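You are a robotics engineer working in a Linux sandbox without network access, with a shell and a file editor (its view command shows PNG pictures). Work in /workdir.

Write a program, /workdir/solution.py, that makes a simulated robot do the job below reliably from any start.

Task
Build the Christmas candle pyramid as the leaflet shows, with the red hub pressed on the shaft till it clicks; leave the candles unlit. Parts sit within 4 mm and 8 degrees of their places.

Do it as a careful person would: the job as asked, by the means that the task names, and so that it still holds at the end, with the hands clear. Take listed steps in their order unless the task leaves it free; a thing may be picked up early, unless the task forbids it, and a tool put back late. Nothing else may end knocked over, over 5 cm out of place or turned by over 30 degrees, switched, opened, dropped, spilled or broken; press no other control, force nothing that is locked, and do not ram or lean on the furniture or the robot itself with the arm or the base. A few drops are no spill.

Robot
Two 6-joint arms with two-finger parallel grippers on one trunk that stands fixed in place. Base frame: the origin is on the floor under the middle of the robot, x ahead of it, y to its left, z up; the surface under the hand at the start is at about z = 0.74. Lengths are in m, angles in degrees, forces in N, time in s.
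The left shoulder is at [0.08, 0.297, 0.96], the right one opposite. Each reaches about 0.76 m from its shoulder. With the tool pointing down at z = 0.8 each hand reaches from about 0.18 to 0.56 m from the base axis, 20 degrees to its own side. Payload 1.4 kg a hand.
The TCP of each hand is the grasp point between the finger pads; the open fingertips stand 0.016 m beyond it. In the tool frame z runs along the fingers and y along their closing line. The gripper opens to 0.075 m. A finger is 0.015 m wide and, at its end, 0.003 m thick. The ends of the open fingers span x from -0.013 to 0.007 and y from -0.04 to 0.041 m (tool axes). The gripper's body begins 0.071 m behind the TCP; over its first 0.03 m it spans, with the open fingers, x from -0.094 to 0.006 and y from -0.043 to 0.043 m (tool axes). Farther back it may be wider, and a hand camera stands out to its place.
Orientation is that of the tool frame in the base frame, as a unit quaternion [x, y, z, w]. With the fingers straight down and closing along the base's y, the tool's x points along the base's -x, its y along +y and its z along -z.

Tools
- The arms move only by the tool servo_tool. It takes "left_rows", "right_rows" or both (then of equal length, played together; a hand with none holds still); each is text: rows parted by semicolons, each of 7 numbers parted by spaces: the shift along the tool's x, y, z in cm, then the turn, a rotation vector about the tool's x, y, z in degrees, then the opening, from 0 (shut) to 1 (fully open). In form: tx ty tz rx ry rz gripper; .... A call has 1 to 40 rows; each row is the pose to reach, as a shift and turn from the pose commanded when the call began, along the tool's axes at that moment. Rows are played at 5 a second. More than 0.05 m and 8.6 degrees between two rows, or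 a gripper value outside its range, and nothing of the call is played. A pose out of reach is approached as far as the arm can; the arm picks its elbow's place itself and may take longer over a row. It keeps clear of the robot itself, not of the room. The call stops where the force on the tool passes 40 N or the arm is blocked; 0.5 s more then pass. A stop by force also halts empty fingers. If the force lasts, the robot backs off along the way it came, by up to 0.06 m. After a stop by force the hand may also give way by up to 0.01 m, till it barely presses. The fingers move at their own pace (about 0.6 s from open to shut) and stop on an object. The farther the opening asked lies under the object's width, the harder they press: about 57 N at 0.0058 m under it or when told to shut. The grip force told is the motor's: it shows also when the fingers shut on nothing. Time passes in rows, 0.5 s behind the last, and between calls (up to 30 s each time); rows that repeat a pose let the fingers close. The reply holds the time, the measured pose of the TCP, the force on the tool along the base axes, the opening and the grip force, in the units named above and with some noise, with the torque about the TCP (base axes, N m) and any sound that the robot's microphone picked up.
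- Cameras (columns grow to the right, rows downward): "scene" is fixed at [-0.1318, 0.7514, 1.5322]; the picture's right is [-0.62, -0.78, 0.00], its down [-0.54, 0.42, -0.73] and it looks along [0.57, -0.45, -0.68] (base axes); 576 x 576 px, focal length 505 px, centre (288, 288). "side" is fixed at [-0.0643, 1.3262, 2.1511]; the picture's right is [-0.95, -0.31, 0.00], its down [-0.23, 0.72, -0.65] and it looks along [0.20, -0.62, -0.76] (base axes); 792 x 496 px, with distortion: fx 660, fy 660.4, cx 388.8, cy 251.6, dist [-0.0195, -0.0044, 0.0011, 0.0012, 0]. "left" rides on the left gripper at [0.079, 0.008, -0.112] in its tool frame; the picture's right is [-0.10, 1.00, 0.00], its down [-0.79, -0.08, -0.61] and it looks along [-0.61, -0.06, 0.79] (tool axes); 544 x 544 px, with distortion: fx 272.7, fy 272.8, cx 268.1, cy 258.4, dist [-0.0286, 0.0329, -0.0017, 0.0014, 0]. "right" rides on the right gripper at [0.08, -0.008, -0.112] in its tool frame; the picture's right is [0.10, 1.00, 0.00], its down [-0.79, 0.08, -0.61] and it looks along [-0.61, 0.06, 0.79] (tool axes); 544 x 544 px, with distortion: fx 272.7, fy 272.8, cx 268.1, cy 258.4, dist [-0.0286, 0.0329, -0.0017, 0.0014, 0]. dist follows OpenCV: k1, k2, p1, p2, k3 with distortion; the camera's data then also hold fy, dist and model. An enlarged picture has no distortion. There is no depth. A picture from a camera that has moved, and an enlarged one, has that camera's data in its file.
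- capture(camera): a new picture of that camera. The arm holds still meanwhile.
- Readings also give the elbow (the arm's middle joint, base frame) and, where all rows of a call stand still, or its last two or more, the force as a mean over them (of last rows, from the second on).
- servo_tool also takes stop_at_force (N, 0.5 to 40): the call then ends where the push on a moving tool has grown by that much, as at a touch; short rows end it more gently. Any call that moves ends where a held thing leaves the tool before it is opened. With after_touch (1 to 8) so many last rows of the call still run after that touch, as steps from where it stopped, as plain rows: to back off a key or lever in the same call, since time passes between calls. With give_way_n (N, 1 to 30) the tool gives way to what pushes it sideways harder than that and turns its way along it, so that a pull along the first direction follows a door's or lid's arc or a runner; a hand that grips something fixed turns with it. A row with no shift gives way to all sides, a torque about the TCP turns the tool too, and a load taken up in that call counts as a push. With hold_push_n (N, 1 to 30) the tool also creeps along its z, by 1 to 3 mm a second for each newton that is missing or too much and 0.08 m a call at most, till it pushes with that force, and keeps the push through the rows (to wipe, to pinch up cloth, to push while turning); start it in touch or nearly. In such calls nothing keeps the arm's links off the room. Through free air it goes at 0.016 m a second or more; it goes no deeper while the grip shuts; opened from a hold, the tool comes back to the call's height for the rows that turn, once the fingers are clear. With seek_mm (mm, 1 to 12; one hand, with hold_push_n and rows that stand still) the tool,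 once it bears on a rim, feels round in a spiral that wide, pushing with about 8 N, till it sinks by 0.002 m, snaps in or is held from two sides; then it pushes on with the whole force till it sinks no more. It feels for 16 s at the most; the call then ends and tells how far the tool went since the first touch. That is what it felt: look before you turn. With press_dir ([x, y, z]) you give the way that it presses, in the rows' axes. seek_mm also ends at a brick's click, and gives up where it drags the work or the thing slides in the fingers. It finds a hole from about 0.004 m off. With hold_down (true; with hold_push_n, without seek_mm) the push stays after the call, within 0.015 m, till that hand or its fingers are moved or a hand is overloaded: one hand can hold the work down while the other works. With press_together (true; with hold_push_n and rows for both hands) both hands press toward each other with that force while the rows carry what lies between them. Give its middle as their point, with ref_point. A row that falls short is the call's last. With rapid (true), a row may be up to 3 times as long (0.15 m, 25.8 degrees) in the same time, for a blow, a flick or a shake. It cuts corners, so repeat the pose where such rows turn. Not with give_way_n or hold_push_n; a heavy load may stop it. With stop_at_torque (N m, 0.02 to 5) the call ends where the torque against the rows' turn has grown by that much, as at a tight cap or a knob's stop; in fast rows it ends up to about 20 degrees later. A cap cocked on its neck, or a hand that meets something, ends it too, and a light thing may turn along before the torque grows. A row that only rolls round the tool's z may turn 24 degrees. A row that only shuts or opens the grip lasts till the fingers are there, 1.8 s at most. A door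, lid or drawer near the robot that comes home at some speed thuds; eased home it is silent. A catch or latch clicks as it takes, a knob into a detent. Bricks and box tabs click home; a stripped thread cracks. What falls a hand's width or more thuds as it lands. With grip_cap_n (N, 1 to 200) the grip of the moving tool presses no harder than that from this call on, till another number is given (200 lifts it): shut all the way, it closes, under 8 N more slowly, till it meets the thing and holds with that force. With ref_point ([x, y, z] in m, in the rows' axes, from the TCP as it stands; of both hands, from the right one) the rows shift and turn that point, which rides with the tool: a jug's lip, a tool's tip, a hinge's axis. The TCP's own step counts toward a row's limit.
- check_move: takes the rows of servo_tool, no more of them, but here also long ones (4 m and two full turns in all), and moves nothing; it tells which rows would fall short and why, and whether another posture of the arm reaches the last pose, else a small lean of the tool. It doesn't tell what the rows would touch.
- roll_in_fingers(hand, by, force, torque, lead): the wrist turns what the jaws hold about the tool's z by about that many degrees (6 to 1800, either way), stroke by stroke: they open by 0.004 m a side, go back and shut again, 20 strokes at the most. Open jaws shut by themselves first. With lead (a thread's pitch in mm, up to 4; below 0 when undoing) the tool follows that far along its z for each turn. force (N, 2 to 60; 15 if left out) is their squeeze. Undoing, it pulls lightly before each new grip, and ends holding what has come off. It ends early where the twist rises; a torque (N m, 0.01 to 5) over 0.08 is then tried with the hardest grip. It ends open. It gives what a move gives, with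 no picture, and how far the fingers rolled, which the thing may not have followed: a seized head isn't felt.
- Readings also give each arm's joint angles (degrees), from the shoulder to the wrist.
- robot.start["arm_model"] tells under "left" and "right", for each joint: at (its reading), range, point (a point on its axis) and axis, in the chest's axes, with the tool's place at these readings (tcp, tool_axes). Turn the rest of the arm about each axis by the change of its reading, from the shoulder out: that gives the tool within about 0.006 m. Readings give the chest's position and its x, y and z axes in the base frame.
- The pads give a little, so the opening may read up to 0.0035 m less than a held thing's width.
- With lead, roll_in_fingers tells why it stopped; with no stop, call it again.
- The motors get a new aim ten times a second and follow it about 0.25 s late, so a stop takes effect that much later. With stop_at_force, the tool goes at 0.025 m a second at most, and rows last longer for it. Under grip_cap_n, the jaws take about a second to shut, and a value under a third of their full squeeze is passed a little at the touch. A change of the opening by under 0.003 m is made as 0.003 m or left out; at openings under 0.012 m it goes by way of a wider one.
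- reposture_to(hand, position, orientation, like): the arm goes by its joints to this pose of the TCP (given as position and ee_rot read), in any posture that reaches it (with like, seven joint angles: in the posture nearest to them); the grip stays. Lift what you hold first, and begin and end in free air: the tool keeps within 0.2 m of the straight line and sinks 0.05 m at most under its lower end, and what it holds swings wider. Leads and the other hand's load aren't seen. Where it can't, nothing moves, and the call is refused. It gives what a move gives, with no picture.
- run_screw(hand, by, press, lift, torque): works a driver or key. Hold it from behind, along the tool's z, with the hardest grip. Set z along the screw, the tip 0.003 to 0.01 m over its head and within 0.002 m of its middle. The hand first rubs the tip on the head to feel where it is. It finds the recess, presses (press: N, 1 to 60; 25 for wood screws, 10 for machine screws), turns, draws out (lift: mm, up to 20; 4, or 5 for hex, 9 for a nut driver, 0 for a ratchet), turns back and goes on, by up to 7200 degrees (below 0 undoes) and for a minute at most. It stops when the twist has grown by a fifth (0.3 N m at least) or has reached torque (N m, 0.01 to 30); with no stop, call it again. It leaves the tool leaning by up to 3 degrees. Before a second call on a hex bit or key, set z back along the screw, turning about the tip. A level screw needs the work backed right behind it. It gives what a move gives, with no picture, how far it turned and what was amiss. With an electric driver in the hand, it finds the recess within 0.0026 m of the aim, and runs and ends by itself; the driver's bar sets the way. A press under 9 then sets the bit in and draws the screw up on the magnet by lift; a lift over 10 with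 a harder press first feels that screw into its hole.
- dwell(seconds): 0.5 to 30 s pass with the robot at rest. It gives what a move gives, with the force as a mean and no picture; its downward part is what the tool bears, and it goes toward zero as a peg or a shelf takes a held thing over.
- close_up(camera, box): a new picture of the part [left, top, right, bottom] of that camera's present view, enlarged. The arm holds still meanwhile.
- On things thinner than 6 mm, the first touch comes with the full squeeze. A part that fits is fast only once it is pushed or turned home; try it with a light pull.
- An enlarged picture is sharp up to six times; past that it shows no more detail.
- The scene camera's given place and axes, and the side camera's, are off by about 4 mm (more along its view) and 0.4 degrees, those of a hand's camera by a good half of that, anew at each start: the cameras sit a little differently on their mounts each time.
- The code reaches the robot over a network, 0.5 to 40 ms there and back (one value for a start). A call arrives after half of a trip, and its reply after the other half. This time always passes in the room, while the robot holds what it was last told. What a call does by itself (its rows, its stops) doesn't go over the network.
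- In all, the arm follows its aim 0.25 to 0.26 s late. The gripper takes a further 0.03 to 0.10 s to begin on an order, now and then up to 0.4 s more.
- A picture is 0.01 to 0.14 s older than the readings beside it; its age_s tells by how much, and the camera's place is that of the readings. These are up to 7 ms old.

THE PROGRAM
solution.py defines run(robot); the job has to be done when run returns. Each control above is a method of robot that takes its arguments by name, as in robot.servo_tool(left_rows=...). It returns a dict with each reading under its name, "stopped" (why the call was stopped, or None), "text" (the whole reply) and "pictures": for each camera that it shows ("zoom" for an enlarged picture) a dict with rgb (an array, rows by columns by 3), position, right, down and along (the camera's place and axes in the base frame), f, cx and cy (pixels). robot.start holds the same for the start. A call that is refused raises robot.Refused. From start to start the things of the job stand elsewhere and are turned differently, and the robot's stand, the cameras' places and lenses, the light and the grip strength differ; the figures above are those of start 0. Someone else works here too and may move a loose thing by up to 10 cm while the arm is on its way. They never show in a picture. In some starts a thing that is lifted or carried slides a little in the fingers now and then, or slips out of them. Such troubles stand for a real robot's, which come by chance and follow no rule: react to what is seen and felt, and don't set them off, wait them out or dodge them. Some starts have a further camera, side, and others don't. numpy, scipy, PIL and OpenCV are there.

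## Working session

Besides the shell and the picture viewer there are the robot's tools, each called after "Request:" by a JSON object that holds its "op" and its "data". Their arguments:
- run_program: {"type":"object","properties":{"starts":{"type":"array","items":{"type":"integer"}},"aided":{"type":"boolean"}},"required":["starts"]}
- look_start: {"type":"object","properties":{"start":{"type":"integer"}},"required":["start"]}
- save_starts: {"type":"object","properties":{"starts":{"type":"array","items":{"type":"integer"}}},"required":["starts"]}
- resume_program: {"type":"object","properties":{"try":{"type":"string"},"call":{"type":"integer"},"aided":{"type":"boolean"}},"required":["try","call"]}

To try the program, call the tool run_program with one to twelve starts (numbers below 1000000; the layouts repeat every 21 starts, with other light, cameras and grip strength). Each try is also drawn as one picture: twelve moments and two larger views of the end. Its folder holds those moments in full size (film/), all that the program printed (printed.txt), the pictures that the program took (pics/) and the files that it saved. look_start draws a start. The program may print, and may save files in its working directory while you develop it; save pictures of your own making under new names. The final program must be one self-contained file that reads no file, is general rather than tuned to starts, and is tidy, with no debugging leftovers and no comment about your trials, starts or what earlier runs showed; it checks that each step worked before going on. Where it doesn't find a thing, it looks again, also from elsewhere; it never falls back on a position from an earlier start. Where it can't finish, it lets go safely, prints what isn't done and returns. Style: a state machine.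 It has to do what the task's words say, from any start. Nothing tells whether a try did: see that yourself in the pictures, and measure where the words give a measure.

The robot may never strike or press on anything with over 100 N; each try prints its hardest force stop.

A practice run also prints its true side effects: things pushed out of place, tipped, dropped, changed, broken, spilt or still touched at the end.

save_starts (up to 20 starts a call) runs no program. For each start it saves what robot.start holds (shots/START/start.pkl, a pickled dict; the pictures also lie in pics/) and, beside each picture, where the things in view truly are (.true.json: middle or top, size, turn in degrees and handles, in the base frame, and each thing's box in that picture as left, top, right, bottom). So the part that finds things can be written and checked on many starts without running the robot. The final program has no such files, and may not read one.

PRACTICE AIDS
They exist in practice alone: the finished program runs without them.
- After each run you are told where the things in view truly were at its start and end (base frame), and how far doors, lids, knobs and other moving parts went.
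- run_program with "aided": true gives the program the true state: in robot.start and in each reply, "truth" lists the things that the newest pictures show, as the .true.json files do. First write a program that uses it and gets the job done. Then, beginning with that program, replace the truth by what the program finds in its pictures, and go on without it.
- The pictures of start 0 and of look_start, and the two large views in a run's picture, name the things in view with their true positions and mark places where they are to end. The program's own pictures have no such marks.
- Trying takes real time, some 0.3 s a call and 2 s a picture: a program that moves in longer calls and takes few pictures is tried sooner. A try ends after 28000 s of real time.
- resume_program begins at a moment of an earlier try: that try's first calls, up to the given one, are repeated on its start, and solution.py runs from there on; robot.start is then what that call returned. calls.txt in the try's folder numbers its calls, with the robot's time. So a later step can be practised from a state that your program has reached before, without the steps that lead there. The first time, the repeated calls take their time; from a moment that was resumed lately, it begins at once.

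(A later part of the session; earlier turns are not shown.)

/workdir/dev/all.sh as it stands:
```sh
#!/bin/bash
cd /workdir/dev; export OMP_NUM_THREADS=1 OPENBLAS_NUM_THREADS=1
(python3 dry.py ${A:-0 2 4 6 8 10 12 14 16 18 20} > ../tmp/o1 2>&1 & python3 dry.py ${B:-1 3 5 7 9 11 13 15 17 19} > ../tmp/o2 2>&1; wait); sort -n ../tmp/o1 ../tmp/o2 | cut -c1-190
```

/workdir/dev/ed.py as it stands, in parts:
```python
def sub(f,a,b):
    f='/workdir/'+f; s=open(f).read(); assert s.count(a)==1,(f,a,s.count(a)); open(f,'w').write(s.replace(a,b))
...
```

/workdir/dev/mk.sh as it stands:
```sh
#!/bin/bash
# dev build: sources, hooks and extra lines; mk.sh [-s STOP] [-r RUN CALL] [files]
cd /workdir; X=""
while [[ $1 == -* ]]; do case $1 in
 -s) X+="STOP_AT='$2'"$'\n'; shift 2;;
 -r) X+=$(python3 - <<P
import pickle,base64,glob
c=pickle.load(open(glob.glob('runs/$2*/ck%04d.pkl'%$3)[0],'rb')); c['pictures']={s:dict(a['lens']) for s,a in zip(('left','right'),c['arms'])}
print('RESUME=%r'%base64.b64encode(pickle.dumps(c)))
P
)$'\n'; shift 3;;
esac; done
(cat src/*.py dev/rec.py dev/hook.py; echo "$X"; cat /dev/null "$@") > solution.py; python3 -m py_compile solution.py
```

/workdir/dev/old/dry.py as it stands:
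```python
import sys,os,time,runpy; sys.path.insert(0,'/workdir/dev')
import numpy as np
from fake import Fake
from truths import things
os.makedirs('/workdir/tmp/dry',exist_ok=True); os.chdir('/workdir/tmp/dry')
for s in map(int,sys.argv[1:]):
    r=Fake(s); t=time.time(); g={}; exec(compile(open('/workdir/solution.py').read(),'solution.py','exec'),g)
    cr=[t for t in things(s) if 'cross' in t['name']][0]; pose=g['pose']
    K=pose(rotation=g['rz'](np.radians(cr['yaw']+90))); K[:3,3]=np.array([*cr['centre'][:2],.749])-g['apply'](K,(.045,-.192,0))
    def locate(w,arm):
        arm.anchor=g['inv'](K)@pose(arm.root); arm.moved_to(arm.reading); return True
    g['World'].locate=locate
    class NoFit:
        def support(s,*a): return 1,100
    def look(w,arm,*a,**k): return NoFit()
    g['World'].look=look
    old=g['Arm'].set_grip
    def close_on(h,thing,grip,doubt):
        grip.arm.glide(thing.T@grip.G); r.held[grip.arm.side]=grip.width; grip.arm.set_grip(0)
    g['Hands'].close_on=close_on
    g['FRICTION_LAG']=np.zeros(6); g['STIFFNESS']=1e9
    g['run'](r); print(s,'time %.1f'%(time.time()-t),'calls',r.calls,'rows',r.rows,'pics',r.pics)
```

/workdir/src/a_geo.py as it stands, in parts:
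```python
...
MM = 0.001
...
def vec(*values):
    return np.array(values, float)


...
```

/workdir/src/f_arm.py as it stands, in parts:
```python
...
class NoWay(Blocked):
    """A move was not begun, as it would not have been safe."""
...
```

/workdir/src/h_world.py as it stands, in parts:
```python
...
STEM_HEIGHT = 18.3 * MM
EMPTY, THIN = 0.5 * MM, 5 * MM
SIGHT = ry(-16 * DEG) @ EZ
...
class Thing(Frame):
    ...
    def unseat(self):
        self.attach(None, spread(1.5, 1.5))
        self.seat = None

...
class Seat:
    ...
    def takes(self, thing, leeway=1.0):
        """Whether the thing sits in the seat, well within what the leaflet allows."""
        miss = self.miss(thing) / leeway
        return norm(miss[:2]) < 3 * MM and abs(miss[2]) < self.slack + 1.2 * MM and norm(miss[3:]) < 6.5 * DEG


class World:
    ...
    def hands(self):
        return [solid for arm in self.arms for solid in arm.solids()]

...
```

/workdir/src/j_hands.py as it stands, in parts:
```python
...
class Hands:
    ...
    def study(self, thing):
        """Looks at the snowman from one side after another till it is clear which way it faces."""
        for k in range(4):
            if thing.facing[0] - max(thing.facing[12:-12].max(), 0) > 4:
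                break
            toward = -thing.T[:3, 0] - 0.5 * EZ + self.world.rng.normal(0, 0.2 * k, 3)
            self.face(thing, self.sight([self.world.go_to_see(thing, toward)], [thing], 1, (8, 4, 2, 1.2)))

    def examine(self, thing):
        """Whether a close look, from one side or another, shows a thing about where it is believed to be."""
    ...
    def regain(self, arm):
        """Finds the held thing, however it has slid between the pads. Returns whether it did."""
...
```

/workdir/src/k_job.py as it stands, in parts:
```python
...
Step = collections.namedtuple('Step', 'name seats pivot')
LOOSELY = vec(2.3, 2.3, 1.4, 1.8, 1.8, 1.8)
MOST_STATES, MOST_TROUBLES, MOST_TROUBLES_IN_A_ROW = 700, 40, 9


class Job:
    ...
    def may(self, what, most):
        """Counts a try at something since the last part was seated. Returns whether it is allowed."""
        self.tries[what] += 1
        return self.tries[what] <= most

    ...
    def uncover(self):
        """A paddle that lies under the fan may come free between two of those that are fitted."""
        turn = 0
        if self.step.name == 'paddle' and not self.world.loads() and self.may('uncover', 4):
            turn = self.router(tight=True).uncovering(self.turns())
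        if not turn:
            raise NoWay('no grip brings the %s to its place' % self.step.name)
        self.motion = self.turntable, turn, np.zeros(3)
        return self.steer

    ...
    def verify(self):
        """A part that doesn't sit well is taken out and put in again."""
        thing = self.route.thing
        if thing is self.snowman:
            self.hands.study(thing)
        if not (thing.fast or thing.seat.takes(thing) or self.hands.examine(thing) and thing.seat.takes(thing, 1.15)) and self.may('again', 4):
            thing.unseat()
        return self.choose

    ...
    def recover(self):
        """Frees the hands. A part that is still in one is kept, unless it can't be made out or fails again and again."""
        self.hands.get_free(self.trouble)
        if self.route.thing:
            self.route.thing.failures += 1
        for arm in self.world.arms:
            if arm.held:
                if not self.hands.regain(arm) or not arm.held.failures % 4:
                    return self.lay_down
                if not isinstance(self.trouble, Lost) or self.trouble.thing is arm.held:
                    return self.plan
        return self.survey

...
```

```bash
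cd /workdir && for d in runs/03[3-6]_start*; do awk -v d=$d '/^== /{st=$2" "$4} /^   route/{rt=$2} /^!! .*no grip/{print d, st, rt, substr($0,11,80)}' $d/dev.txt; done; cat dev/ed.py; cat dev/hook.py; cat dev/rec.py
```

```text
runs/033_start1 plan 1323 paddle  NoWay('no grip brings the paddle to its place') 
runs/033_start1 plan 1530 paddle  NoWay('no grip brings the paddle to its place') 
runs/033_start1 plan 1654 paddle  NoWay('no grip brings the paddle to its place') 
runs/033_start13 plan 1986 snowman  NoWay('no grip brings the snowman to its place') 
runs/033_start13 plan 2028 snowman  NoWay('no grip brings the snowman to its place') 
runs/033_start19 plan 511 snowman  NoWay('no grip brings the snowman to its place') 
runs/033_start19 plan 556 snowman  NoWay('no grip brings the snowman to its place') 
runs/033_start19 plan 595 snowman  NoWay('no grip brings the snowman to its place') 
runs/033_start19 plan 634 snowman  NoWay('no grip brings the snowman to its place') 
runs/033_start19 plan 673 snowman  NoWay('no grip brings the snowman to its place') 
runs/033_start19 plan 712 snowman  NoWay('no grip brings the snowman to its place') 
runs/033_start19 plan 751 snowman  NoWay('no grip brings the snowman to its place') 
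runs/033_start19 plan 790 snowman  NoWay('no grip brings the snowman to its place') 
runs/033_start19 plan 829 snowman  NoWay('no grip brings the snowman to its place') 
runs/033_start4 plan 1477 snowman  NoWay('no grip brings the snowman to its place') 
runs/033_start4 plan 1558 snowman  NoWay('no grip brings the snowman to its place') 
runs/033_start4 plan 1678 snowman  NoWay('no grip brings the snowman to its place') 
runs/033_start4 plan 1720 snowman  NoWay('no grip brings the snowman to its place') 
runs/033_start7 plan 1353 candle  NoWay('no grip brings the candle to its place') 
runs/034_start42 plan 1195 paddle  NoWay('no grip brings the paddle to its place') 
runs/034_start42 plan 1201 paddle  NoWay('no grip brings the paddle to its place') 
runs/034_start42 plan 1269 paddle  NoWay('no grip brings the paddle to its place') 
runs/034_start42 plan 1312 paddle  NoWay('no grip brings the paddle to its place') 
runs/034_start42 plan 1350 paddle  NoWay('no grip brings the paddle to its place') 
runs/034_start42 plan 1393 paddle  NoWay('no grip brings the paddle to its place') 
runs/034_start42 plan 1431 paddle  NoWay('no grip brings the paddle to its place') 
runs/034_start42 plan 1474 paddle  NoWay('no grip brings the paddle to its place') 
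runs/034_start42 plan 1516 paddle  NoWay('no grip brings the paddle to its place') 
runs/034_start42 plan 1558 paddle  NoWay('no grip brings the paddle to its place') 
runs/034_start42 plan 1596 paddle  NoWay('no grip brings the paddle to its place') 
runs/034_start42 plan 1642 paddle  NoWay('no grip brings the paddle to its place') 
runs/034_start43 plan 1326 candle  NoWay('no grip brings the candle to its place') 
runs/034_start43 plan 1441 candle  NoWay('no grip brings the candle to its place') 
runs/034_start43 plan 1480 candle  NoWay('no grip brings the candle to its place') 
runs/034_start43 plan 1522 candle  NoWay('no grip brings the candle to its place') 
runs/034_start43 plan 1564 candle  NoWay('no grip brings the candle to its place') 
runs/034_start43 plan 1604 candle  NoWay('no grip brings the candle to its place') 
runs/034_start43 plan 1643 candle  NoWay('no grip brings the candle to its place') 
runs/034_start43 plan 1682 candle  NoWay('no grip brings the candle to its place') 
runs/034_start43 plan 1721 candle  NoWay('no grip brings the candle to its place') 
runs/034_start43 plan 1760 candle  NoWay('no grip brings the candle to its place') 
runs/034_start53 plan 1207 tree  NoWay('no grip brings the tree to its place') 
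runs/034_start53 plan 1249 tree  NoWay('no grip brings the tree to its place') 
runs/034_start53 plan 1291 tree  NoWay('no grip brings the tree to its place') 
runs/034_start53 plan 1339 tree  NoWay('no grip brings the tree to its place') 
runs/034_start53 plan 1384 tree  NoWay('no grip brings the tree to its place') 
runs/034_start53 plan 1426 tree  NoWay('no grip brings the tree to its place') 
runs/034_start53 plan 1468 tree  NoWay('no grip brings the tree to its place') 
runs/034_start53 plan 1510 tree  NoWay('no grip brings the tree to its place') 
runs/034_start53 plan 1552 tree  NoWay('no grip brings the tree to its place') 
runs/034_start53 plan 1597 tree  NoWay('no grip brings the tree to its place') 
runs/034_start57 plan 1418 snowman  NoWay('no grip brings the snowman to its place') 
runs/034_start57 plan 1463 snowman  NoWay('no grip brings the snowman to its place') 
runs/034_start57 plan 1501 snowman  NoWay('no grip brings the snowman to its place') 
runs/034_start57 plan 1596 snowman  NoWay('no grip brings the snowman to its place') 
runs/034_start57 plan 1634 snowman  NoWay('no grip brings the snowman to its place') 
runs/034_start57 plan 1673 snowman  NoWay('no grip brings the snowman to its place') 
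runs/034_start57 plan 1719 snowman  NoWay('no grip brings the snowman to its place') 
runs/034_start57 plan 1757 snowman  NoWay('no grip brings the snowman to its place') 
runs/034_start57 plan 1796 snowman  NoWay('no grip brings the snowman to its place') 
runs/034_start57 plan 1835 snowman  NoWay('no grip brings the snowman to its place') 
runs/035_start63 plan 968 snowman  NoWay('no grip brings the snowman to its place') 
runs/035_start73 plan 885 paddle  NoWay('no grip brings the paddle to its place') 
runs/035_start73 plan 892 paddle  NoWay('no grip brings the paddle to its place') 
runs/035_start73 plan 898 paddle  NoWay('no grip brings the paddle to its place') 
runs/035_start73 plan 904 paddle  NoWay('no grip brings the paddle to its place') 
runs/036_start97 plan 928 paddle  NoWay('no grip brings the paddle to its place') 
runs/036_start97 plan 971 paddle  NoWay('no grip brings the paddle to its place') 
runs/036_start97 plan 1009 paddle  NoWay('no grip brings the paddle to its place') 
runs/036_start97 plan 1048 paddle  NoWay('no grip brings the paddle to its place') 
runs/036_start97 plan 1087 paddle  NoWay('no grip brings the paddle to its place') 
runs/036_start97 plan 1126 paddle  NoWay('no grip brings the paddle to its place') 
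runs/036_start97 plan 1169 paddle  NoWay('no grip brings the paddle to its place') 
runs/036_start97 plan 1207 paddle  NoWay('no grip brings the paddle to its place') 
runs/036_start97 plan 1246 paddle  NoWay('no grip brings the paddle to its place') 
runs/036_start97 plan 1285 paddle  NoWay('no grip brings the paddle to its place') 
def sub(f,a,b):
    f='/workdir/'+f; s=open(f).read(); assert s.count(a)==1,(f,a,s.count(a)); open(f,'w').write(s.replace(a,b))
def between(f,a,b,new):
    f='/workdir/'+f; s=open(f).read(); i=s.index(a); j=s.index(b,i) if b else len(s); open(f,'w').write(s[:i]+new+s[j:])
A,B,C,Dd,E,F,G,H,I,J,K=('src/'+n+'.py' for n in 'a_geo b_shape c_parts d_see e_find f_arm g_plan h_world i_grips j_hands k_job'.split())
# ---- dev hooks
import pickle as _pk
_n=[0]
def _state(w):
    ps=w.parts
    return dict(things=[(t.kind.name if t.known else '?',t.T,ps.index(t.parent) if t.parent in ps else ([a.hand for a in w.arms].index(t.parent)-2 if t.parent else None)) for t in ps],
                arms=[dict(T=a.hand.T,cam=a.camera.local,width=a.width,stand=a.stand,state=a.state,cmd=a.aim(),read=a.reading,force=a.force,gain=a.gain) for a in w.arms])
def overlay(view,frames,solids=None,scale=1,fit=None,size=None):
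    if size: scale=size/view.rgb.shape[1]
    im=cv2.resize(view.rgb,None,fx=scale,fy=scale,interpolation=cv2.INTER_CUBIC if scale>=1 else cv2.INTER_AREA)
    for o,sup in zip(fit.outlines,np.split(getattr(fit,'marks',np.zeros(0)),np.cumsum([len(o) for o in fit.outlines])[:-1])):
        if o.view is view:
            px=view.distorted(view.pixels(o.points())[0])*scale
            for p,s in zip(px,sup): cv2.circle(im,tuple(np.int32((p-.5)*16)),10,(0,255,0) if s>.25 else (255,0,255),-1,cv2.LINE_AA,4)
    return im
_match=World.match
def _match2(self,arms,views,loose,reaches):
    before=_state(self); dbt=[a.doubt() for a in arms]; h0=[a.hand.T for a in arms]; l0={t:t.local for t in loose}; cov={self.parts.index(t):t.covariance+c for t,c in loose.items()}
    f=_match(self,arms,views,loose,reaches); _n[0]+=1
    old=[fr.local for fr in f.free]
    for fr,l in zip(f.free,f.poses): fr.local=l
    u=np.r_[[MM]*3,[DEG]*3]; fm=lambda g:' '.join('%5.1f'%v for v in g/u)
    log('     look %d%s tray %.2f/%d'%(_n[0],' WIDE'*(reaches[0]==20),*f.support(self.tray)),' '.join('| %s %s m%.0f'%(a.side[0],fm(gap(h,a.hand.T)),gap(h,a.hand.T)@np.linalg.solve(d,gap(h,a.hand.T))) for a,h,d in zip(arms,h0,dbt)))
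    for t in loose: log('       %-9s %.2f/%-3d %s | sd %s'%(t.kind.name,*f.support(t),fm(gap(l0[t],t.local)),fm(np.sqrt(np.diag(f.spread(t))))))
    arms[0].robot.note('fit',id=_n[0],sides=[a.side for a in arms],pics=[(v.pic,v.side) for v in views],before=before,after=_state(self),loose=cov,reaches=reaches,doubt=dbt)
    cv2.imwrite('look%03d.jpg'%_n[0],np.hstack([overlay(v,None,fit=f) for v in views])[:,:,::-1],[1,80])
    for fr,l in zip(f.free,old): fr.local=l
    return f
World.match=_match2
_snap=Arm.snap
def _snap2(self,*a):
    v=_snap(self,*a); v.pic=self.robot.k; v.side=self.side; return v
Arm.snap=_snap2
_logf=open('dev.txt','w')
def log(*a):
    print(*a,file=_logf); _logf.flush()
np.set_printoptions(precision=2,suppress=True,linewidth=190)
_ARM='warp droop anchor state covariance command reading play mount lens grip gain due width'.split()
def checkpoint(job):
    w=job.world; ps=w.parts; S=[s for st in job.steps for s in st.seats]; fr=ps+[a.hand for a in w.arms]
    return dict(parts=[dict(local=t.local,covariance=t.covariance,known=t.known,fast=t.fast,facing=t.facing,failures=t.failures,parent=fr.index(t.parent) if t.parent else None,seat=S.index(t.seat) if t.seat else None) for t in ps],
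        arms=[dict({k:({q:v for q,v in a.lens.items() if q!='rgb'} if k=='lens' else getattr(a,k,None)) for k in _ARM},cam=a.camera.local,held=ps.index(a.held) if a.held else None) for a in w.arms],
        job={k:v for k,v in vars(job).items() if isinstance(v,(bool,int,float,np.ndarray,np.bool_,collections.Counter))},n=job.robot.n)
def restore(job,c,reply=None):
    w=job.world; ps=w.parts; S=[s for st in job.steps for s in st.seats]; fr=ps+[a.hand for a in w.arms]
    for t,d in zip(ps,c['parts']):
        vars(t).update(d); t.parent=None if d['parent'] is None else fr[d['parent']]; t.seat=None if d['seat'] is None else S[d['seat']]
    for a,d in zip(w.arms,c['arms']):
        for k in _ARM: setattr(a,k,d.get(k,getattr(a,k,None)))
        a.lens=dict(a.lens,rgb=np.zeros((544,544,3),np.uint8)); a.camera.local=d['cam']; a.stalk.local=pose(d['cam'][:3,3]); a.held=None if d['held'] is None else ps[d['held']]
        a.moved_to(a.reading)
        for finger,sign in zip(a.fingers,(1,-1)): finger.local=pose((0,sign*a.width/2,0))
    vars(job).update(c['job']); job.hub.fast=job.hub.fast or c['job'].get('clicked',False)
_choose=Job.choose
def choose(self):
    _pk.dump(checkpoint(self),open('ck%04d.pkl'%self.robot.n,'wb'))
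    st=next((s for s in self.steps if self.free_seats(s)),None)
    if st and st.name==STOP_AT: return None
    return _choose(self)
Job.choose=choose
STOP_AT=None; RESUME=None
def run(robot):
    robot=Rec(robot)
    if RESUME:
        import base64; c=_pk.loads(base64.b64decode(RESUME)); robot.start=dict(robot.start,pictures=c['pictures']); robot.n=c['n']
    job=Job(robot)
    if RESUME: restore(job,c)
    try: job.run(job.choose if RESUME else None)
    finally: _pk.dump(checkpoint(job),open('end.pkl','wb'))
    print('seated',sum(t.seat is not None for t in job.world.parts),'troubles',job.troubles,'calls',robot.n)
import pickle as _pk
class Rec:
    """dev: wraps the robot, logs every call"""
    def __init__(s,robot):
        s._r=robot; s.start=robot.start; s.Refused=robot.Refused; s.n=0; s.k=0
        s._f=open('log.pkl','wb'); s._put('start',{},robot.start,0)
    def _put(s,name,kw,r,dt):
        o={k:v for k,v in r.items() if k!='pictures'}
        o['pictures']={c:{k:v for k,v in p.items() if k!='rgb'} for c,p in r['pictures'].items()}
        if r['pictures'] and name!='start': s.k+=1
        _pk.dump(dict(name=name,kw=kw,r=o,pic=s.k,n=s.n,dt=dt),s._f); s._f.flush()
    def note(s,tag,**kw):
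        _pk.dump(dict(name='note',tag=tag,kw=kw,n=s.n,pic=s.k),s._f); s._f.flush()
    def __getattr__(s,name):
        def f(**kw):
            t=time.time(); r=getattr(s._r,name)(**kw); s.n+=1
            s._put(name,kw,r,time.time()-t); return r
        return f
```

```bash
cd /workdir/dev && cat > /tmp/e.py <<'E'
from ed import *
sub(H,"EMPTY, THIN = 0.5 * MM, 5 * MM","EMPTY, THIN = 0.3 * MM, 5 * MM")
sub(K,'''LOOSELY = vec(2.3, 2.3, 1.4, 1.8, 1.8, 1.8)
MOST_STATES, MOST_TROUBLES, MOST_TROUBLES_IN_A_ROW = 700, 40, 9
''','''LOOSELY, SQUARELY = vec(2.3, 2.3, 1.4, 1.8, 1.8, 1.8), vec(1, 1, 1, 1, 1, 0.7)
MOST_STATES, MOST_TROUBLES, MOST_TROUBLES_IN_A_ROW = 700, 40, 9


class NoRoute(NoWay):
    """No grips have been found that bring a part to its seat."""
''')
sub(K,"raise NoWay('no grip brings the %s to its place' % self.step.name)","raise NoRoute('no grip brings the %s to its place' % self.step.name)")
sub(K,'''        thing = self.route.thing
        if thing is self.snowman:
            self.hands.study(thing)
        if not (thing.fast or thing.seat.takes(thing) or self.hands.examine(thing) and thing.seat.takes(thing, 1.15)) and self.may('again', 4):
            thing.unseat()
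''','''        thing, leeway = self.route.thing, 1.0
        if thing is self.snowman:
            self.hands.study(thing)
            leeway = SQUARELY if self.tries['again'] < 2 else leeway
        sits = thing.fast or thing.seat.takes(thing, leeway) or self.hands.examine(thing) and thing.seat.takes(thing, 1.15 * leeway)
        if not sits and self.may('again', 4):
            thing.unseat()
''')
sub(K,'''        for arm in self.world.arms:
            if arm.held:
                if not self.hands.regain(arm) or not arm.held.failures % 4:
''','''        patience = 2 if isinstance(self.trouble, NoRoute) else 4
        for arm in self.world.arms:
            if arm.held:
                if not self.hands.regain(arm) or not arm.held.failures % patience:
''')
E
PYTHONPATH=$PYTHONPATH:/workdir/dev python3 /tmp/e.py && cd .. && dev/mk.sh && echo ok && A="13 0 8 6" B="14 1 7 9" timeout 570 dev/all.sh
```

```text
ok
0 kit 502 212 seated 20 over 3 steer 5 calls 483 pics 638 106s None 
1 kit 460 11 seated 20 over 5 steer 7 calls 512 pics 664 184s None 
6 kit 583 161 seated 20 over 4 steer 5 calls 489 pics 644 92s None 
7 kit 522 155 seated 20 over 2 steer 5 calls 475 pics 628 88s None 
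8 kit 556 6 seated 20 over 5 steer 4 calls 487 pics 646 104s None 
9 kit 526 58 seated 20 over 3 steer 4 calls 470 pics 628 119s None 
13 kit 566 126 seated 20 over 4 steer 5 calls 486 pics 642 141s None 
14 kit 579 158 seated 20 over 3 steer 8 calls 501 pics 654 116s None 
```

Request:
{"op": "run_program", "data": {"starts": [106,112,114,115,117,121,122,124,125,118,105,113]}}

```text
start 106: the program ran to its end; ended at 1505 s after 1333 calls; force stops 0; side effects: none; picture: runs/039_start106/film.png
truly, at the start (base frame, m): eight-sided pyramid base middle [0.47, 0.01, 0.758], turned -90.0 degrees; white turntable middle [0.515, -0.309, 0.84], turned -90.0 degrees; wooden snowman middle [0.364, 0.15, 0.778], turned -140.0 degrees; wooden fir tree middle [0.291, 0.253, 0.782], turned 111.0 degrees; wooden fir tree middle [0.246, -0.11, 0.773], turned 93.0 degrees; turned pillar middle [0.382, -0.128, 0.819], turned -90.0 degrees; turned pillar middle [0.382, -0.174, 0.819], turned -90.0 degrees; turned pillar middle [0.382, -0.22, 0.819], turned -90.0 degrees; turned pillar middle [0.382, -0.266, 0.819], turned -90.0 degrees; top cross middle [0.515, -0.182, 0.761], turned -90.0 degrees; fan paddle middle [0.383, 0.33, 0.771], turned -90.0 degrees; fan paddle middle [0.383, 0.255, 0.771], turned -90.0 degrees; fan paddle middle [0.266, 0.163, 0.759], turned -128.0 degrees; fan paddle middle [0.519, 0.33, 0.771], turned -90.0 degrees; fan paddle middle [0.519, 0.255, 0.771], turned -90.0 degrees; fan paddle middle [0.519, 0.18, 0.771], turned -90.0 degrees
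truly, at the end (base frame, m): eight-sided pyramid base middle [0.469, 0.001, 0.758], turned -91.0 degrees; white turntable middle [0.469, 0.001, 0.845], turned -53.0 degrees; wooden snowman middle [0.441, -0.02, 0.8], turned -49.0 degrees; wooden fir tree middle [0.465, 0.036, 0.804], turned -110.0 degrees; wooden fir tree middle [0.501, -0.013, 0.804], turned 92.0 degrees; turned pillar middle [0.418, 0.054, 0.824], turned -95.0 degrees; turned pillar middle [0.522, 0.052, 0.824], turned -64.0 degrees; turned pillar middle [0.52, -0.052, 0.824], turned -93.0 degrees; turned pillar middle [0.416, -0.051, 0.824], turned -161.0 degrees; top cross middle [0.469, 0.0, 0.894], turned -91.0 degrees; fan paddle middle [0.382, 0.329, 0.771], turned -90.0 degrees; fan paddle middle [0.382, 0.254, 0.771], turned -90.0 degrees; fan paddle middle [0.265, 0.162, 0.757], turned -98.0 degrees; fan paddle middle [0.518, 0.329, 0.771], turned -90.0 degrees; fan paddle middle [0.518, 0.254, 0.771], turned -90.0 degrees; fan paddle middle [0.518, 0.179, 0.771], turned -90.0 degrees
Not done: candle (1), hub (1), paddle (6), pressing the hub. Last trouble: no grip brings the candle to its place.
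seated 12 troubles 12 calls 1333

start 112: the program ran to its end; ended at 1133 s after 1010 calls; force stops 0; side effects: none; picture: runs/039_start112/film.png
truly, at the start (base frame, m): eight-sided pyramid base middle [0.563, 0.164, 0.758], turned 90.0 degrees; white turntable middle [0.555, -0.163, 0.84], turned -92.0 degrees; wooden snowman middle [0.409, 0.263, 0.778], turned -7.0 degrees; wooden fir tree middle [0.349, 0.394, 0.782], turned -85.0 degrees; wooden fir tree middle [0.404, 0.088, 0.782], turned 141.0 degrees; turned pillar middle [0.428, 0.022, 0.819], turned -92.0 degrees; turned pillar middle [0.427, -0.024, 0.819], turned -92.0 degrees; turned pillar middle [0.425, -0.07, 0.819], turned -92.0 degrees; turned pillar middle [0.424, -0.116, 0.819], turned -92.0 degrees; top cross middle [0.559, -0.036, 0.761], turned -92.0 degrees; fan paddle middle [0.402, 0.494, 0.772], turned -134.0 degrees; fan paddle middle [0.44, 0.404, 0.771], turned -92.0 degrees; fan paddle middle [0.356, 0.327, 0.764], turned -107.0 degrees; fan paddle middle [0.579, 0.475, 0.771], turned -92.0 degrees; fan paddle middle [0.576, 0.4, 0.771], turned -92.0 degrees; fan paddle middle [0.574, 0.325, 0.771], turned -92.0 degrees
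truly, at the end (base frame, m): eight-sided pyramid base middle [0.522, 0.164, 0.758], turned 91.0 degrees; white turntable middle [0.522, 0.164, 0.845], turned -86.0 degrees; wooden snowman middle [0.487, 0.162, 0.801], turned -80.0 degrees; wooden fir tree middle [0.541, 0.136, 0.804], turned -119.0 degrees; wooden fir tree middle [0.537, 0.196, 0.804], turned 109.0 degrees; turned pillar middle [0.573, 0.217, 0.824], turned -83.0 degrees; turned pillar middle [0.575, 0.113, 0.824], turned -70.0 degrees; turned pillar middle [0.468, 0.215, 0.824], turned -62.0 degrees; turned pillar middle [0.471, 0.111, 0.824], turned -62.0 degrees; top cross middle [0.522, 0.165, 0.894], turned -89.0 degrees; fan paddle middle [0.457, 0.196, 0.941], turned 64.0 degrees; fan paddle middle [0.587, 0.134, 0.94], turned -116.0 degrees; fan paddle middle [0.516, 0.236, 0.94], turned 4.0 degrees; fan paddle middle [0.527, 0.093, 0.94], turned -176.0 degrees; fan paddle middle [0.581, 0.205, 0.94], turned -56.0 degrees; fan paddle middle [0.462, 0.124, 0.94], turned 124.0 degrees
The pyramid is built.
seated 20 troubles 0 calls 1010

start 114: the program ran to its end; ended at 1282 s after 1072 calls; force stops 0; side effects: none; picture: runs/039_start114/film.png
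truly, at the start (base frame, m): eight-sided pyramid base middle [0.52, 0.06, 0.758], turned -90.0 degrees; white turntable middle [0.565, -0.259, 0.84], turned -90.0 degrees; wooden snowman middle [0.325, 0.208, 0.778], turned -14.0 degrees; wooden fir tree middle [0.29, 0.139, 0.773], turned -115.0 degrees; wooden fir tree middle [0.314, -0.174, 0.782], turned -164.0 degrees; turned pillar middle [0.432, -0.078, 0.819], turned -90.0 degrees; turned pillar middle [0.432, -0.124, 0.819], turned -90.0 degrees; turned pillar middle [0.432, -0.17, 0.819], turned -90.0 degrees; turned pillar middle [0.432, -0.216, 0.819], turned -90.0 degrees; top cross middle [0.565, -0.132, 0.761], turned -90.0 degrees; fan paddle middle [0.349, 0.436, 0.756], turned -48.0 degrees; fan paddle middle [0.433, 0.305, 0.771], turned -90.0 degrees; fan paddle middle [0.433, 0.23, 0.771], turned -90.0 degrees; fan paddle middle [0.495, 0.384, 0.771], turned 118.0 degrees; fan paddle middle [0.569, 0.305, 0.771], turned -90.0 degrees; fan paddle middle [0.569, 0.23, 0.771], turned -90.0 degrees
truly, at the end (base frame, m): eight-sided pyramid base middle [0.514, 0.06, 0.758], turned -87.0 degrees; white turntable middle [0.514, 0.06, 0.845], turned -86.0 degrees; wooden snowman middle [0.479, 0.058, 0.801], turned -85.0 degrees; wooden fir tree middle [0.53, 0.091, 0.804], turned 38.0 degrees; wooden fir tree middle [0.534, 0.031, 0.804], turned 180.0 degrees; turned pillar middle [0.563, 0.115, 0.824], turned -55.0 degrees; turned pillar middle [0.46, 0.109, 0.824], turned -62.0 degrees; turned pillar middle [0.464, 0.005, 0.824], turned -82.0 degrees; turned pillar middle [0.568, 0.01, 0.824], turned -86.0 degrees; top cross middle [0.514, 0.06, 0.894], turned -87.0 degrees; fan paddle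 middle [0.455, 0.019, 0.94], turned 124.0 degrees; fan paddle middle [0.52, -0.012, 0.94], turned -176.0 degrees; fan paddle middle [0.509, 0.131, 0.94], turned 4.0 degrees; fan paddle middle [0.45, 0.09, 0.94], turned 64.0 degrees; fan paddle middle [0.579, 0.028, 0.939], turned -116.0 degrees; fan paddle middle [0.574, 0.1, 0.94], turned -56.0 degrees
The pyramid is built.
seated 20 troubles 1 calls 1072

start 115: the program ran to its end; ended at 1715 s after 1417 calls; force stops 0; side effects: none; picture: runs/039_start115/film.png
truly, at the start (base frame, m): eight-sided pyramid base middle [0.52, 0.06, 0.758], turned -90.0 degrees; white turntable middle [0.565, -0.259, 0.84], turned -90.0 degrees; wooden snowman middle [0.313, 0.107, 0.778], turned 145.0 degrees; wooden fir tree middle [0.427, 0.183, 0.761], turned -142.0 degrees; wooden fir tree middle [0.3, 0.057, 0.773], turned -11.0 degrees; turned pillar middle [0.432, -0.078, 0.819], turned -90.0 degrees; turned pillar middle [0.432, -0.124, 0.819], turned -90.0 degrees; turned pillar middle [0.432, -0.17, 0.819], turned -90.0 degrees; turned pillar middle [0.432, -0.216, 0.819], turned -90.0 degrees; top cross middle [0.565, -0.132, 0.761], turned -90.0 degrees; fan paddle middle [0.433, 0.38, 0.771], turned -90.0 degrees; fan paddle middle [0.433, 0.305, 0.771], turned -90.0 degrees; fan paddle middle [0.288, 0.325, 0.752], turned -58.0 degrees; fan paddle middle [0.605, 0.386, 0.756], turned 47.0 degrees; fan paddle middle [0.616, 0.233, 0.756], turned 175.0 degrees; fan paddle middle [0.497, 0.204, 0.762], turned -89.0 degrees
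truly, at the end (base frame, m): eight-sided pyramid base middle [0.524, 0.053, 0.758], turned -90.0 degrees; white turntable middle [0.524, 0.053, 0.845], turned -90.0 degrees; wooden snowman middle [0.489, 0.053, 0.801], turned -88.0 degrees; wooden fir tree middle [0.542, 0.083, 0.804], turned -4.0 degrees; wooden fir tree middle [0.542, 0.023, 0.804], turned -15.0 degrees; turned pillar middle [0.472, 0.0, 0.824], turned -79.0 degrees; turned pillar middle [0.576, 0.105, 0.824], turned -46.0 degrees; turned pillar middle [0.472, 0.105, 0.824], turned -44.0 degrees; turned pillar middle [0.577, 0.001, 0.824], turned -73.0 degrees; top cross middle [0.524, 0.053, 0.894], turned -90.0 degrees; fan paddle middle [0.587, 0.089, 0.939], turned -60.0 degrees; fan paddle middle [0.587, 0.017, 0.939], turned -120.0 degrees; fan paddle middle [0.463, 0.017, 0.94], turned 120.0 degrees; fan paddle middle [0.525, 0.125, 0.94], turned 0.0 degrees; fan paddle middle [0.463, 0.089, 0.94], turned 60.0 degrees; fan paddle middle [0.525, -0.019, 0.94], turned -180.0 degrees
The pyramid is built.
seated 20 troubles 9 calls 1417

start 117: the program ran to its end; ended at 1174 s after 1008 calls; force stops 0; side effects: none; picture: runs/039_start117/film.png
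truly, at the start (base frame, m): eight-sided pyramid base middle [0.52, 0.16, 0.758], turned -90.0 degrees; white turntable middle [0.565, -0.159, 0.84], turned -90.0 degrees; wooden snowman middle [0.358, 0.216, 0.781], turned -90.0 degrees; wooden fir tree middle [0.292, 0.22, 0.773], turned 0.0 degrees; wooden fir tree middle [0.363, -0.082, 0.782], turned -168.0 degrees; turned pillar middle [0.432, 0.022, 0.819], turned -90.0 degrees; turned pillar middle [0.432, -0.024, 0.819], turned -90.0 degrees; turned pillar middle [0.432, -0.07, 0.819], turned -90.0 degrees; turned pillar middle [0.432, -0.116, 0.819], turned -90.0 degrees; top cross middle [0.565, -0.032, 0.761], turned -90.0 degrees; fan paddle middle [0.433, 0.48, 0.771], turned -90.0 degrees; fan paddle middle [0.466, 0.383, 0.756], turned -164.0 degrees; fan paddle middle [0.298, 0.334, 0.756], turned 9.0 degrees; fan paddle middle [0.588, 0.497, 0.766], turned 109.0 degrees; fan paddle middle [0.569, 0.405, 0.771], turned -90.0 degrees; fan paddle middle [0.569, 0.33, 0.771], turned -90.0 degrees
truly, at the end (base frame, m): eight-sided pyramid base middle [0.523, 0.162, 0.758], turned -84.0 degrees; white turntable middle [0.523, 0.163, 0.845], turned -83.0 degrees; wooden snowman middle [0.488, 0.158, 0.801], turned -84.0 degrees; wooden fir tree middle [0.537, 0.194, 0.804], turned 146.0 degrees; wooden fir tree middle [0.544, 0.135, 0.804], turned -139.0 degrees; turned pillar middle [0.466, 0.208, 0.824], turned -41.0 degrees; turned pillar middle [0.477, 0.105, 0.824], turned -69.0 degrees; turned pillar middle [0.57, 0.219, 0.824], turned -29.0 degrees; turned pillar middle [0.58, 0.116, 0.824], turned -75.0 degrees; top cross middle [0.524, 0.162, 0.894], turned -84.0 degrees; fan paddle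 middle [0.589, 0.134, 0.94], turned -113.0 degrees; fan paddle middle [0.514, 0.234, 0.94], turned 7.0 degrees; fan paddle middle [0.466, 0.119, 0.94], turned 127.0 degrees; fan paddle middle [0.457, 0.191, 0.94], turned 67.0 degrees; fan paddle middle [0.532, 0.091, 0.94], turned -173.0 degrees; fan paddle middle [0.581, 0.206, 0.94], turned -53.0 degrees
The pyramid is built.
seated 20 troubles 0 calls 1008

start 121: the program ran to its end; ended at 1439 s after 1187 calls; force stops 0; side effects: none; picture: runs/039_start121/film.png
truly, at the start (base frame, m): eight-sided pyramid base middle [0.57, 0.01, 0.758], turned -90.0 degrees; white turntable middle [0.615, -0.309, 0.84], turned -90.0 degrees; wooden snowman middle [0.651, 0.195, 0.778], turned -158.0 degrees; wooden fir tree middle [0.446, 0.129, 0.764], turned 114.0 degrees; wooden fir tree middle [0.408, 0.01, 0.785], turned -90.0 degrees; turned pillar middle [0.482, -0.128, 0.819], turned -90.0 degrees; turned pillar middle [0.482, -0.174, 0.819], turned -90.0 degrees; turned pillar middle [0.482, -0.22, 0.819], turned -90.0 degrees; turned pillar middle [0.482, -0.266, 0.819], turned -90.0 degrees; top cross middle [0.615, -0.182, 0.761], turned -90.0 degrees; fan paddle middle [0.468, 0.344, 0.771], turned 56.0 degrees; fan paddle middle [0.483, 0.255, 0.771], turned -90.0 degrees; fan paddle middle [0.548, 0.169, 0.767], turned -93.0 degrees; fan paddle middle [0.619, 0.33, 0.771], turned -90.0 degrees; fan paddle middle [0.619, 0.255, 0.771], turned -90.0 degrees; fan paddle middle [0.348, 0.228, 0.751], turned -156.0 degrees
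truly, at the end (base frame, m): eight-sided pyramid base middle [0.574, 0.007, 0.758], turned -94.0 degrees; white turntable middle [0.574, 0.007, 0.845], turned -96.0 degrees; wooden snowman middle [0.54, 0.011, 0.8], turned -97.0 degrees; wooden fir tree middle [0.595, 0.036, 0.804], turned -104.0 degrees; wooden fir tree middle [0.588, -0.024, 0.805], turned 55.0 degrees; turned pillar middle [0.63, 0.055, 0.824], turned -78.0 degrees; turned pillar middle [0.622, -0.049, 0.824], turned -76.0 degrees; turned pillar middle [0.526, 0.063, 0.824], turned -69.0 degrees; turned pillar middle [0.518, -0.041, 0.824], turned -59.0 degrees; top cross middle [0.574, 0.008, 0.894], turned 175.0 degrees; fan paddle middle [0.58, 0.079, 0.94], turned -5.0 degrees; fan paddle middle [0.633, -0.033, 0.94], turned -125.0 degrees; fan paddle middle [0.568, -0.064, 0.94], turned 175.0 degrees; fan paddle middle [0.639, 0.038, 0.94], turned -65.0 degrees; fan paddle middle [0.509, -0.023, 0.94], turned 115.0 degrees; fan paddle middle [0.515, 0.049, 0.94], turned 55.0 degrees
The pyramid is built.
seated 20 troubles 1 calls 1187

start 122: the program ran to its end; ended at 1558 s after 1306 calls; force stops 0; side effects: none; picture: runs/039_start122/film.png
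truly, at the start (base frame, m): eight-sided pyramid base middle [0.47, 0.06, 0.758], turned -90.0 degrees; white turntable middle [0.515, -0.259, 0.84], turned -90.0 degrees; wooden snowman middle [0.238, 0.16, 0.769], turned 105.0 degrees; wooden fir tree middle [0.279, 0.412, 0.782], turned 91.0 degrees; wooden fir tree middle [0.248, 0.069, 0.773], turned 178.0 degrees; turned pillar middle [0.382, -0.078, 0.819], turned -90.0 degrees; turned pillar middle [0.382, -0.124, 0.819], turned -90.0 degrees; turned pillar middle [0.382, -0.17, 0.819], turned -90.0 degrees; turned pillar middle [0.382, -0.216, 0.819], turned -90.0 degrees; top cross middle [0.515, -0.132, 0.761], turned -90.0 degrees; fan paddle middle [0.383, 0.38, 0.771], turned -90.0 degrees; fan paddle middle [0.383, 0.305, 0.771], turned -90.0 degrees; fan paddle middle [0.383, 0.23, 0.771], turned -90.0 degrees; fan paddle middle [0.535, 0.392, 0.767], turned -56.0 degrees; fan paddle middle [0.519, 0.305, 0.771], turned -90.0 degrees; fan paddle middle [0.542, 0.201, 0.756], turned -87.0 degrees
truly, at the end (base frame, m): eight-sided pyramid base middle [0.473, 0.054, 0.758], turned -93.0 degrees; white turntable middle [0.472, 0.054, 0.845], turned -95.0 degrees; wooden snowman middle [0.438, 0.057, 0.8], turned -94.0 degrees; wooden fir tree middle [0.487, 0.023, 0.804], turned -49.0 degrees; wooden fir tree middle [0.492, 0.083, 0.805], turned -73.0 degrees; turned pillar middle [0.418, 0.005, 0.824], turned -87.0 degrees; turned pillar middle [0.522, -0.001, 0.824], turned -95.0 degrees; turned pillar middle [0.527, 0.104, 0.824], turned -48.0 degrees; turned pillar middle [0.423, 0.109, 0.824], turned -58.0 degrees; top cross middle [0.473, 0.054, 0.894], turned -93.0 degrees; fan paddle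 middle [0.464, -0.017, 0.94], turned 174.0 degrees; fan paddle middle [0.407, 0.025, 0.939], turned 114.0 degrees; fan paddle middle [0.414, 0.097, 0.94], turned 54.0 degrees; fan paddle middle [0.53, 0.012, 0.94], turned -126.0 degrees; fan paddle middle [0.538, 0.083, 0.94], turned -66.0 degrees; small red candle middle [0.469, -0.031, 0.792], turned 69.0 degrees
The pyramid is built.
seated 20 troubles 2 calls 1306

start 124: the program ran to its end; ended at 1409 s after 1187 calls; force stops 0; side effects: none; picture: runs/039_start124/film.png
truly, at the start (base frame, m): eight-sided pyramid base middle [0.601, 0.089, 0.758], turned -3.0 degrees; white turntable middle [0.609, -0.259, 0.84], turned -91.0 degrees; wooden snowman middle [0.465, 0.171, 0.778], turned -7.0 degrees; wooden fir tree middle [0.377, 0.302, 0.782], turned 102.0 degrees; wooden fir tree middle [0.439, 0.053, 0.782], turned 125.0 degrees; turned pillar middle [0.48, -0.076, 0.819], turned -91.0 degrees; turned pillar middle [0.479, -0.122, 0.819], turned -91.0 degrees; turned pillar middle [0.478, -0.168, 0.819], turned -91.0 degrees; turned pillar middle [0.477, -0.214, 0.819], turned -91.0 degrees; top cross middle [0.612, -0.132, 0.761], turned -91.0 degrees; fan paddle middle [0.441, 0.396, 0.772], turned -125.0 degrees; fan paddle middle [0.486, 0.307, 0.771], turned -91.0 degrees; fan paddle middle [0.485, 0.232, 0.771], turned -91.0 degrees; fan paddle middle [0.657, 0.4, 0.755], turned -91.0 degrees; fan paddle middle [0.623, 0.267, 0.771], turned -150.0 degrees; fan paddle middle [0.353, 0.135, 0.751], turned -174.0 degrees
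truly, at the end (base frame, m): eight-sided pyramid base middle [0.581, 0.09, 0.758], turned 1.0 degrees; white turntable middle [0.58, 0.09, 0.845], turned -88.0 degrees; wooden snowman middle [0.546, 0.09, 0.8], turned -88.0 degrees; wooden fir tree middle [0.597, 0.122, 0.805], turned -120.0 degrees; wooden fir tree middle [0.599, 0.061, 0.804], turned 111.0 degrees; turned pillar middle [0.632, 0.143, 0.824], turned -71.0 degrees; turned pillar middle [0.53, 0.038, 0.824], turned -78.0 degrees; turned pillar middle [0.528, 0.142, 0.824], turned -46.0 degrees; turned pillar middle [0.634, 0.039, 0.824], turned -93.0 degrees; top cross middle [0.581, 0.091, 0.894], turned 1.0 degrees; fan paddle middle [0.578, 0.162, 0.94], turned 2.0 degrees; fan paddle middle [0.583, 0.018, 0.94], turned -178.0 degrees; fan paddle middle [0.644, 0.057, 0.94], turned -118.0 degrees; fan paddle middle [0.517, 0.124, 0.94], turned 62.0 degrees; fan paddle middle [0.641, 0.128, 0.94], turned -58.0 degrees; fan paddle middle [0.52, 0.052, 0.94], turned 122.0 degrees
The pyramid is built.
seated 20 troubles 0 calls 1187

start 125: the program ran to its end; ended at 1133 s after 1023 calls; force stops 0; side effects: none; picture: runs/039_start125/film.png
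truly, at the start (base frame, m): eight-sided pyramid base middle [0.573, 0.155, 0.758], turned -91.0 degrees; white turntable middle [0.612, -0.164, 0.84], turned -91.0 degrees; wooden snowman middle [0.462, 0.282, 0.761], turned -77.0 degrees; wooden fir tree middle [0.377, 0.285, 0.782], turned -80.0 degrees; wooden fir tree middle [0.372, 0.069, 0.782], turned -95.0 degrees; turned pillar middle [0.482, 0.019, 0.819], turned -91.0 degrees; turned pillar middle [0.482, -0.027, 0.819], turned -91.0 degrees; turned pillar middle [0.481, -0.073, 0.819], turned -91.0 degrees; turned pillar middle [0.48, -0.119, 0.819], turned -91.0 degrees; top cross middle [0.614, -0.037, 0.761], turned -91.0 degrees; fan paddle middle [0.491, 0.477, 0.771], turned -91.0 degrees; fan paddle middle [0.489, 0.402, 0.771], turned -91.0 degrees; fan paddle middle [0.488, 0.327, 0.771], turned -91.0 degrees; fan paddle middle [0.627, 0.474, 0.771], turned -91.0 degrees; fan paddle middle [0.37, 0.449, 0.753], turned 151.0 degrees; fan paddle middle [0.624, 0.324, 0.771], turned -91.0 degrees
truly, at the end (base frame, m): eight-sided pyramid base middle [0.564, 0.158, 0.758], turned -89.0 degrees; white turntable middle [0.564, 0.158, 0.845], turned -91.0 degrees; wooden snowman middle [0.529, 0.159, 0.8], turned -87.0 degrees; wooden fir tree middle [0.583, 0.188, 0.805], turned -97.0 degrees; wooden fir tree middle [0.581, 0.128, 0.804], turned 72.0 degrees; turned pillar middle [0.615, 0.211, 0.824], turned -86.0 degrees; turned pillar middle [0.617, 0.107, 0.824], turned -54.0 degrees; turned pillar middle [0.511, 0.209, 0.824], turned -48.0 degrees; turned pillar middle [0.513, 0.106, 0.824], turned -69.0 degrees; top cross middle [0.565, 0.159, 0.894], turned -89.0 degrees; fan paddle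 middle [0.503, 0.196, 0.94], turned 58.0 degrees; fan paddle middle [0.627, 0.192, 0.94], turned -62.0 degrees; fan paddle middle [0.562, 0.086, 0.94], turned 178.0 degrees; fan paddle middle [0.501, 0.124, 0.94], turned 118.0 degrees; fan paddle middle [0.567, 0.23, 0.94], turned -2.0 degrees; fan paddle middle [0.625, 0.12, 0.94], turned -122.0 degrees
The pyramid is built.
seated 20 troubles 0 calls 1023

start 118: the program ran to its end; ended at 1228 s after 1053 calls; force stops 0; side effects: none; picture: runs/039_start118/film.png
truly, at the start (base frame, m): eight-sided pyramid base middle [0.571, 0.108, 0.758], turned -88.0 degrees; white turntable middle [0.629, -0.209, 0.84], turned -88.0 degrees; wooden snowman middle [0.407, 0.158, 0.781], turned -88.0 degrees; wooden fir tree middle [0.351, 0.414, 0.782], turned 114.0 degrees; wooden fir tree middle [0.368, 0.017, 0.782], turned 108.0 degrees; turned pillar middle [0.488, -0.033, 0.819], turned -88.0 degrees; turned pillar middle [0.49, -0.079, 0.819], turned -88.0 degrees; turned pillar middle [0.492, -0.125, 0.819], turned -88.0 degrees; turned pillar middle [0.494, -0.171, 0.819], turned -88.0 degrees; top cross middle [0.623, -0.082, 0.761], turned -88.0 degrees; fan paddle middle [0.407, 0.507, 0.756], turned -25.0 degrees; fan paddle middle [0.474, 0.349, 0.771], turned -88.0 degrees; fan paddle middle [0.338, 0.285, 0.752], turned -65.0 degrees; fan paddle middle [0.607, 0.43, 0.771], turned -88.0 degrees; fan paddle middle [0.642, 0.355, 0.762], turned -98.0 degrees; fan paddle middle [0.538, 0.258, 0.761], turned 40.0 degrees
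truly, at the end (base frame, m): eight-sided pyramid base middle [0.571, 0.102, 0.758], turned -88.0 degrees; white turntable middle [0.571, 0.103, 0.845], turned -86.0 degrees; wooden snowman middle [0.536, 0.1, 0.801], turned -84.0 degrees; wooden fir tree middle [0.586, 0.134, 0.804], turned -104.0 degrees; wooden fir tree middle [0.591, 0.074, 0.804], turned 120.0 degrees; turned pillar middle [0.621, 0.157, 0.824], turned -56.0 degrees; turned pillar middle [0.517, 0.152, 0.824], turned -73.0 degrees; turned pillar middle [0.521, 0.048, 0.824], turned -82.0 degrees; turned pillar middle [0.625, 0.052, 0.824], turned -88.0 degrees; top cross middle [0.571, 0.102, 0.894], turned -88.0 degrees; fan paddle middle [0.512, 0.062, 0.94], turned 124.0 degrees; fan paddle middle [0.631, 0.143, 0.94], turned -56.0 degrees; fan paddle middle [0.576, 0.031, 0.939], turned -176.0 degrees; fan paddle middle [0.636, 0.071, 0.94], turned -116.0 degrees; fan paddle middle [0.566, 0.174, 0.94], turned 4.0 degrees; fan paddle middle [0.507, 0.134, 0.94], turned 64.0 degrees
The pyramid is built.
seated 20 troubles 0 calls 1053

start 105: the program ran to its end; ended at 1577 s after 1383 calls; force stops 0; side effects: none; picture: runs/039_start105/film.png
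truly, at the start (base frame, m): eight-sided pyramid base middle [0.52, 0.21, 0.758], turned -90.0 degrees; white turntable middle [0.565, -0.109, 0.84], turned -90.0 degrees; wooden snowman middle [0.294, 0.41, 0.769], turned 92.0 degrees; wooden fir tree middle [0.34, 0.473, 0.782], turned 13.0 degrees; wooden fir tree middle [0.314, 0.17, 0.782], turned 150.0 degrees; turned pillar middle [0.432, 0.072, 0.819], turned -90.0 degrees; turned pillar middle [0.432, 0.026, 0.819], turned -90.0 degrees; turned pillar middle [0.432, -0.02, 0.819], turned -90.0 degrees; turned pillar middle [0.432, -0.066, 0.819], turned -90.0 degrees; top cross middle [0.565, 0.018, 0.761], turned -90.0 degrees; fan paddle middle [0.433, 0.53, 0.771], turned -90.0 degrees; fan paddle middle [0.354, 0.597, 0.749], turned -87.0 degrees; fan paddle middle [0.454, 0.395, 0.756], turned -12.0 degrees; fan paddle middle [0.569, 0.53, 0.771], turned -90.0 degrees; fan paddle middle [0.569, 0.455, 0.771], turned -90.0 degrees; fan paddle middle [0.569, 0.38, 0.771], turned -90.0 degrees
truly, at the end (base frame, m): eight-sided pyramid base middle [0.524, 0.211, 0.758], turned -87.0 degrees; white turntable middle [0.524, 0.21, 0.845], turned -36.0 degrees; wooden snowman middle [0.504, 0.182, 0.8], turned -39.0 degrees; wooden fir tree middle [0.559, 0.207, 0.804], turned -63.0 degrees; wooden fir tree middle [0.51, 0.242, 0.804], turned -103.0 degrees; turned pillar middle [0.475, 0.156, 0.824], turned -71.0 degrees; turned pillar middle [0.574, 0.265, 0.824], turned -66.0 degrees; turned pillar middle [0.579, 0.161, 0.824], turned -63.0 degrees; turned pillar middle [0.47, 0.26, 0.824], turned -52.0 degrees; top cross middle [0.524, 0.211, 0.894], turned -87.0 degrees; fan paddle middle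 [0.433, 0.53, 0.771], turned -90.0 degrees; fan paddle middle [0.355, 0.597, 0.749], turned -87.0 degrees; fan paddle middle [0.454, 0.395, 0.756], turned -12.0 degrees; fan paddle middle [0.569, 0.53, 0.771], turned -90.0 degrees; fan paddle middle [0.569, 0.455, 0.771], turned -90.0 degrees; fan paddle middle [0.569, 0.38, 0.771], turned -90.0 degrees
Not done: candle (1), hub (1), paddle (6), pressing the hub. Last trouble: no grip brings the candle to its place.
seated 12 troubles 13 calls 1383

start 113: the program ran to its end; ended at 1318 s after 1164 calls; force stops 0; side effects: none; picture: runs/039_start113/film.png
truly, at the start (base frame, m): eight-sided pyramid base middle [0.556, 0.038, 0.758], turned -90.0 degrees; white turntable middle [0.622, -0.301, 0.84], turned -90.0 degrees; wooden snowman middle [0.368, 0.128, 0.778], turned -153.0 degrees; wooden fir tree middle [0.352, 0.215, 0.773], turned 20.0 degrees; wooden fir tree middle [0.374, 0.04, 0.782], turned -69.0 degrees; turned pillar middle [0.489, -0.12, 0.819], turned -90.0 degrees; turned pillar middle [0.489, -0.166, 0.819], turned -90.0 degrees; turned pillar middle [0.489, -0.212, 0.819], turned -90.0 degrees; turned pillar middle [0.489, -0.258, 0.819], turned -90.0 degrees; top cross middle [0.622, -0.174, 0.761], turned -90.0 degrees; fan paddle middle [0.489, 0.338, 0.771], turned -90.0 degrees; fan paddle middle [0.353, 0.307, 0.752], turned -66.0 degrees; fan paddle middle [0.489, 0.188, 0.771], turned -90.0 degrees; fan paddle middle [0.662, 0.386, 0.754], turned 88.0 degrees; fan paddle middle [0.625, 0.263, 0.771], turned -90.0 degrees; fan paddle middle [0.625, 0.188, 0.771], turned -90.0 degrees
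truly, at the end (base frame, m): eight-sided pyramid base middle [0.562, 0.043, 0.758], turned -85.0 degrees; white turntable middle [0.562, 0.044, 0.845], turned -84.0 degrees; wooden snowman middle [0.527, 0.04, 0.801], turned -81.0 degrees; wooden fir tree middle [0.576, 0.075, 0.804], turned 167.0 degrees; wooden fir tree middle [0.583, 0.015, 0.804], turned -85.0 degrees; turned pillar middle [0.61, 0.1, 0.824], turned -51.0 degrees; turned pillar middle [0.506, 0.091, 0.824], turned -60.0 degrees; turned pillar middle [0.515, -0.013, 0.824], turned -62.0 degrees; turned pillar middle [0.619, -0.004, 0.824], turned -63.0 degrees; top cross middle [0.563, 0.044, 0.894], turned -85.0 degrees; fan paddle middle [0.62, 0.087, 0.939], turned -53.0 degrees; fan paddle middle [0.629, 0.015, 0.939], turned -113.0 degrees; fan paddle middle [0.571, -0.028, 0.94], turned -173.0 degrees; fan paddle middle [0.554, 0.115, 0.94], turned 7.0 degrees; fan paddle middle [0.497, 0.072, 0.94], turned 67.0 degrees; fan paddle middle [0.505, 0.001, 0.94], turned 127.0 degrees
The pyramid is built.
seated 20 troubles 0 calls 1164
```

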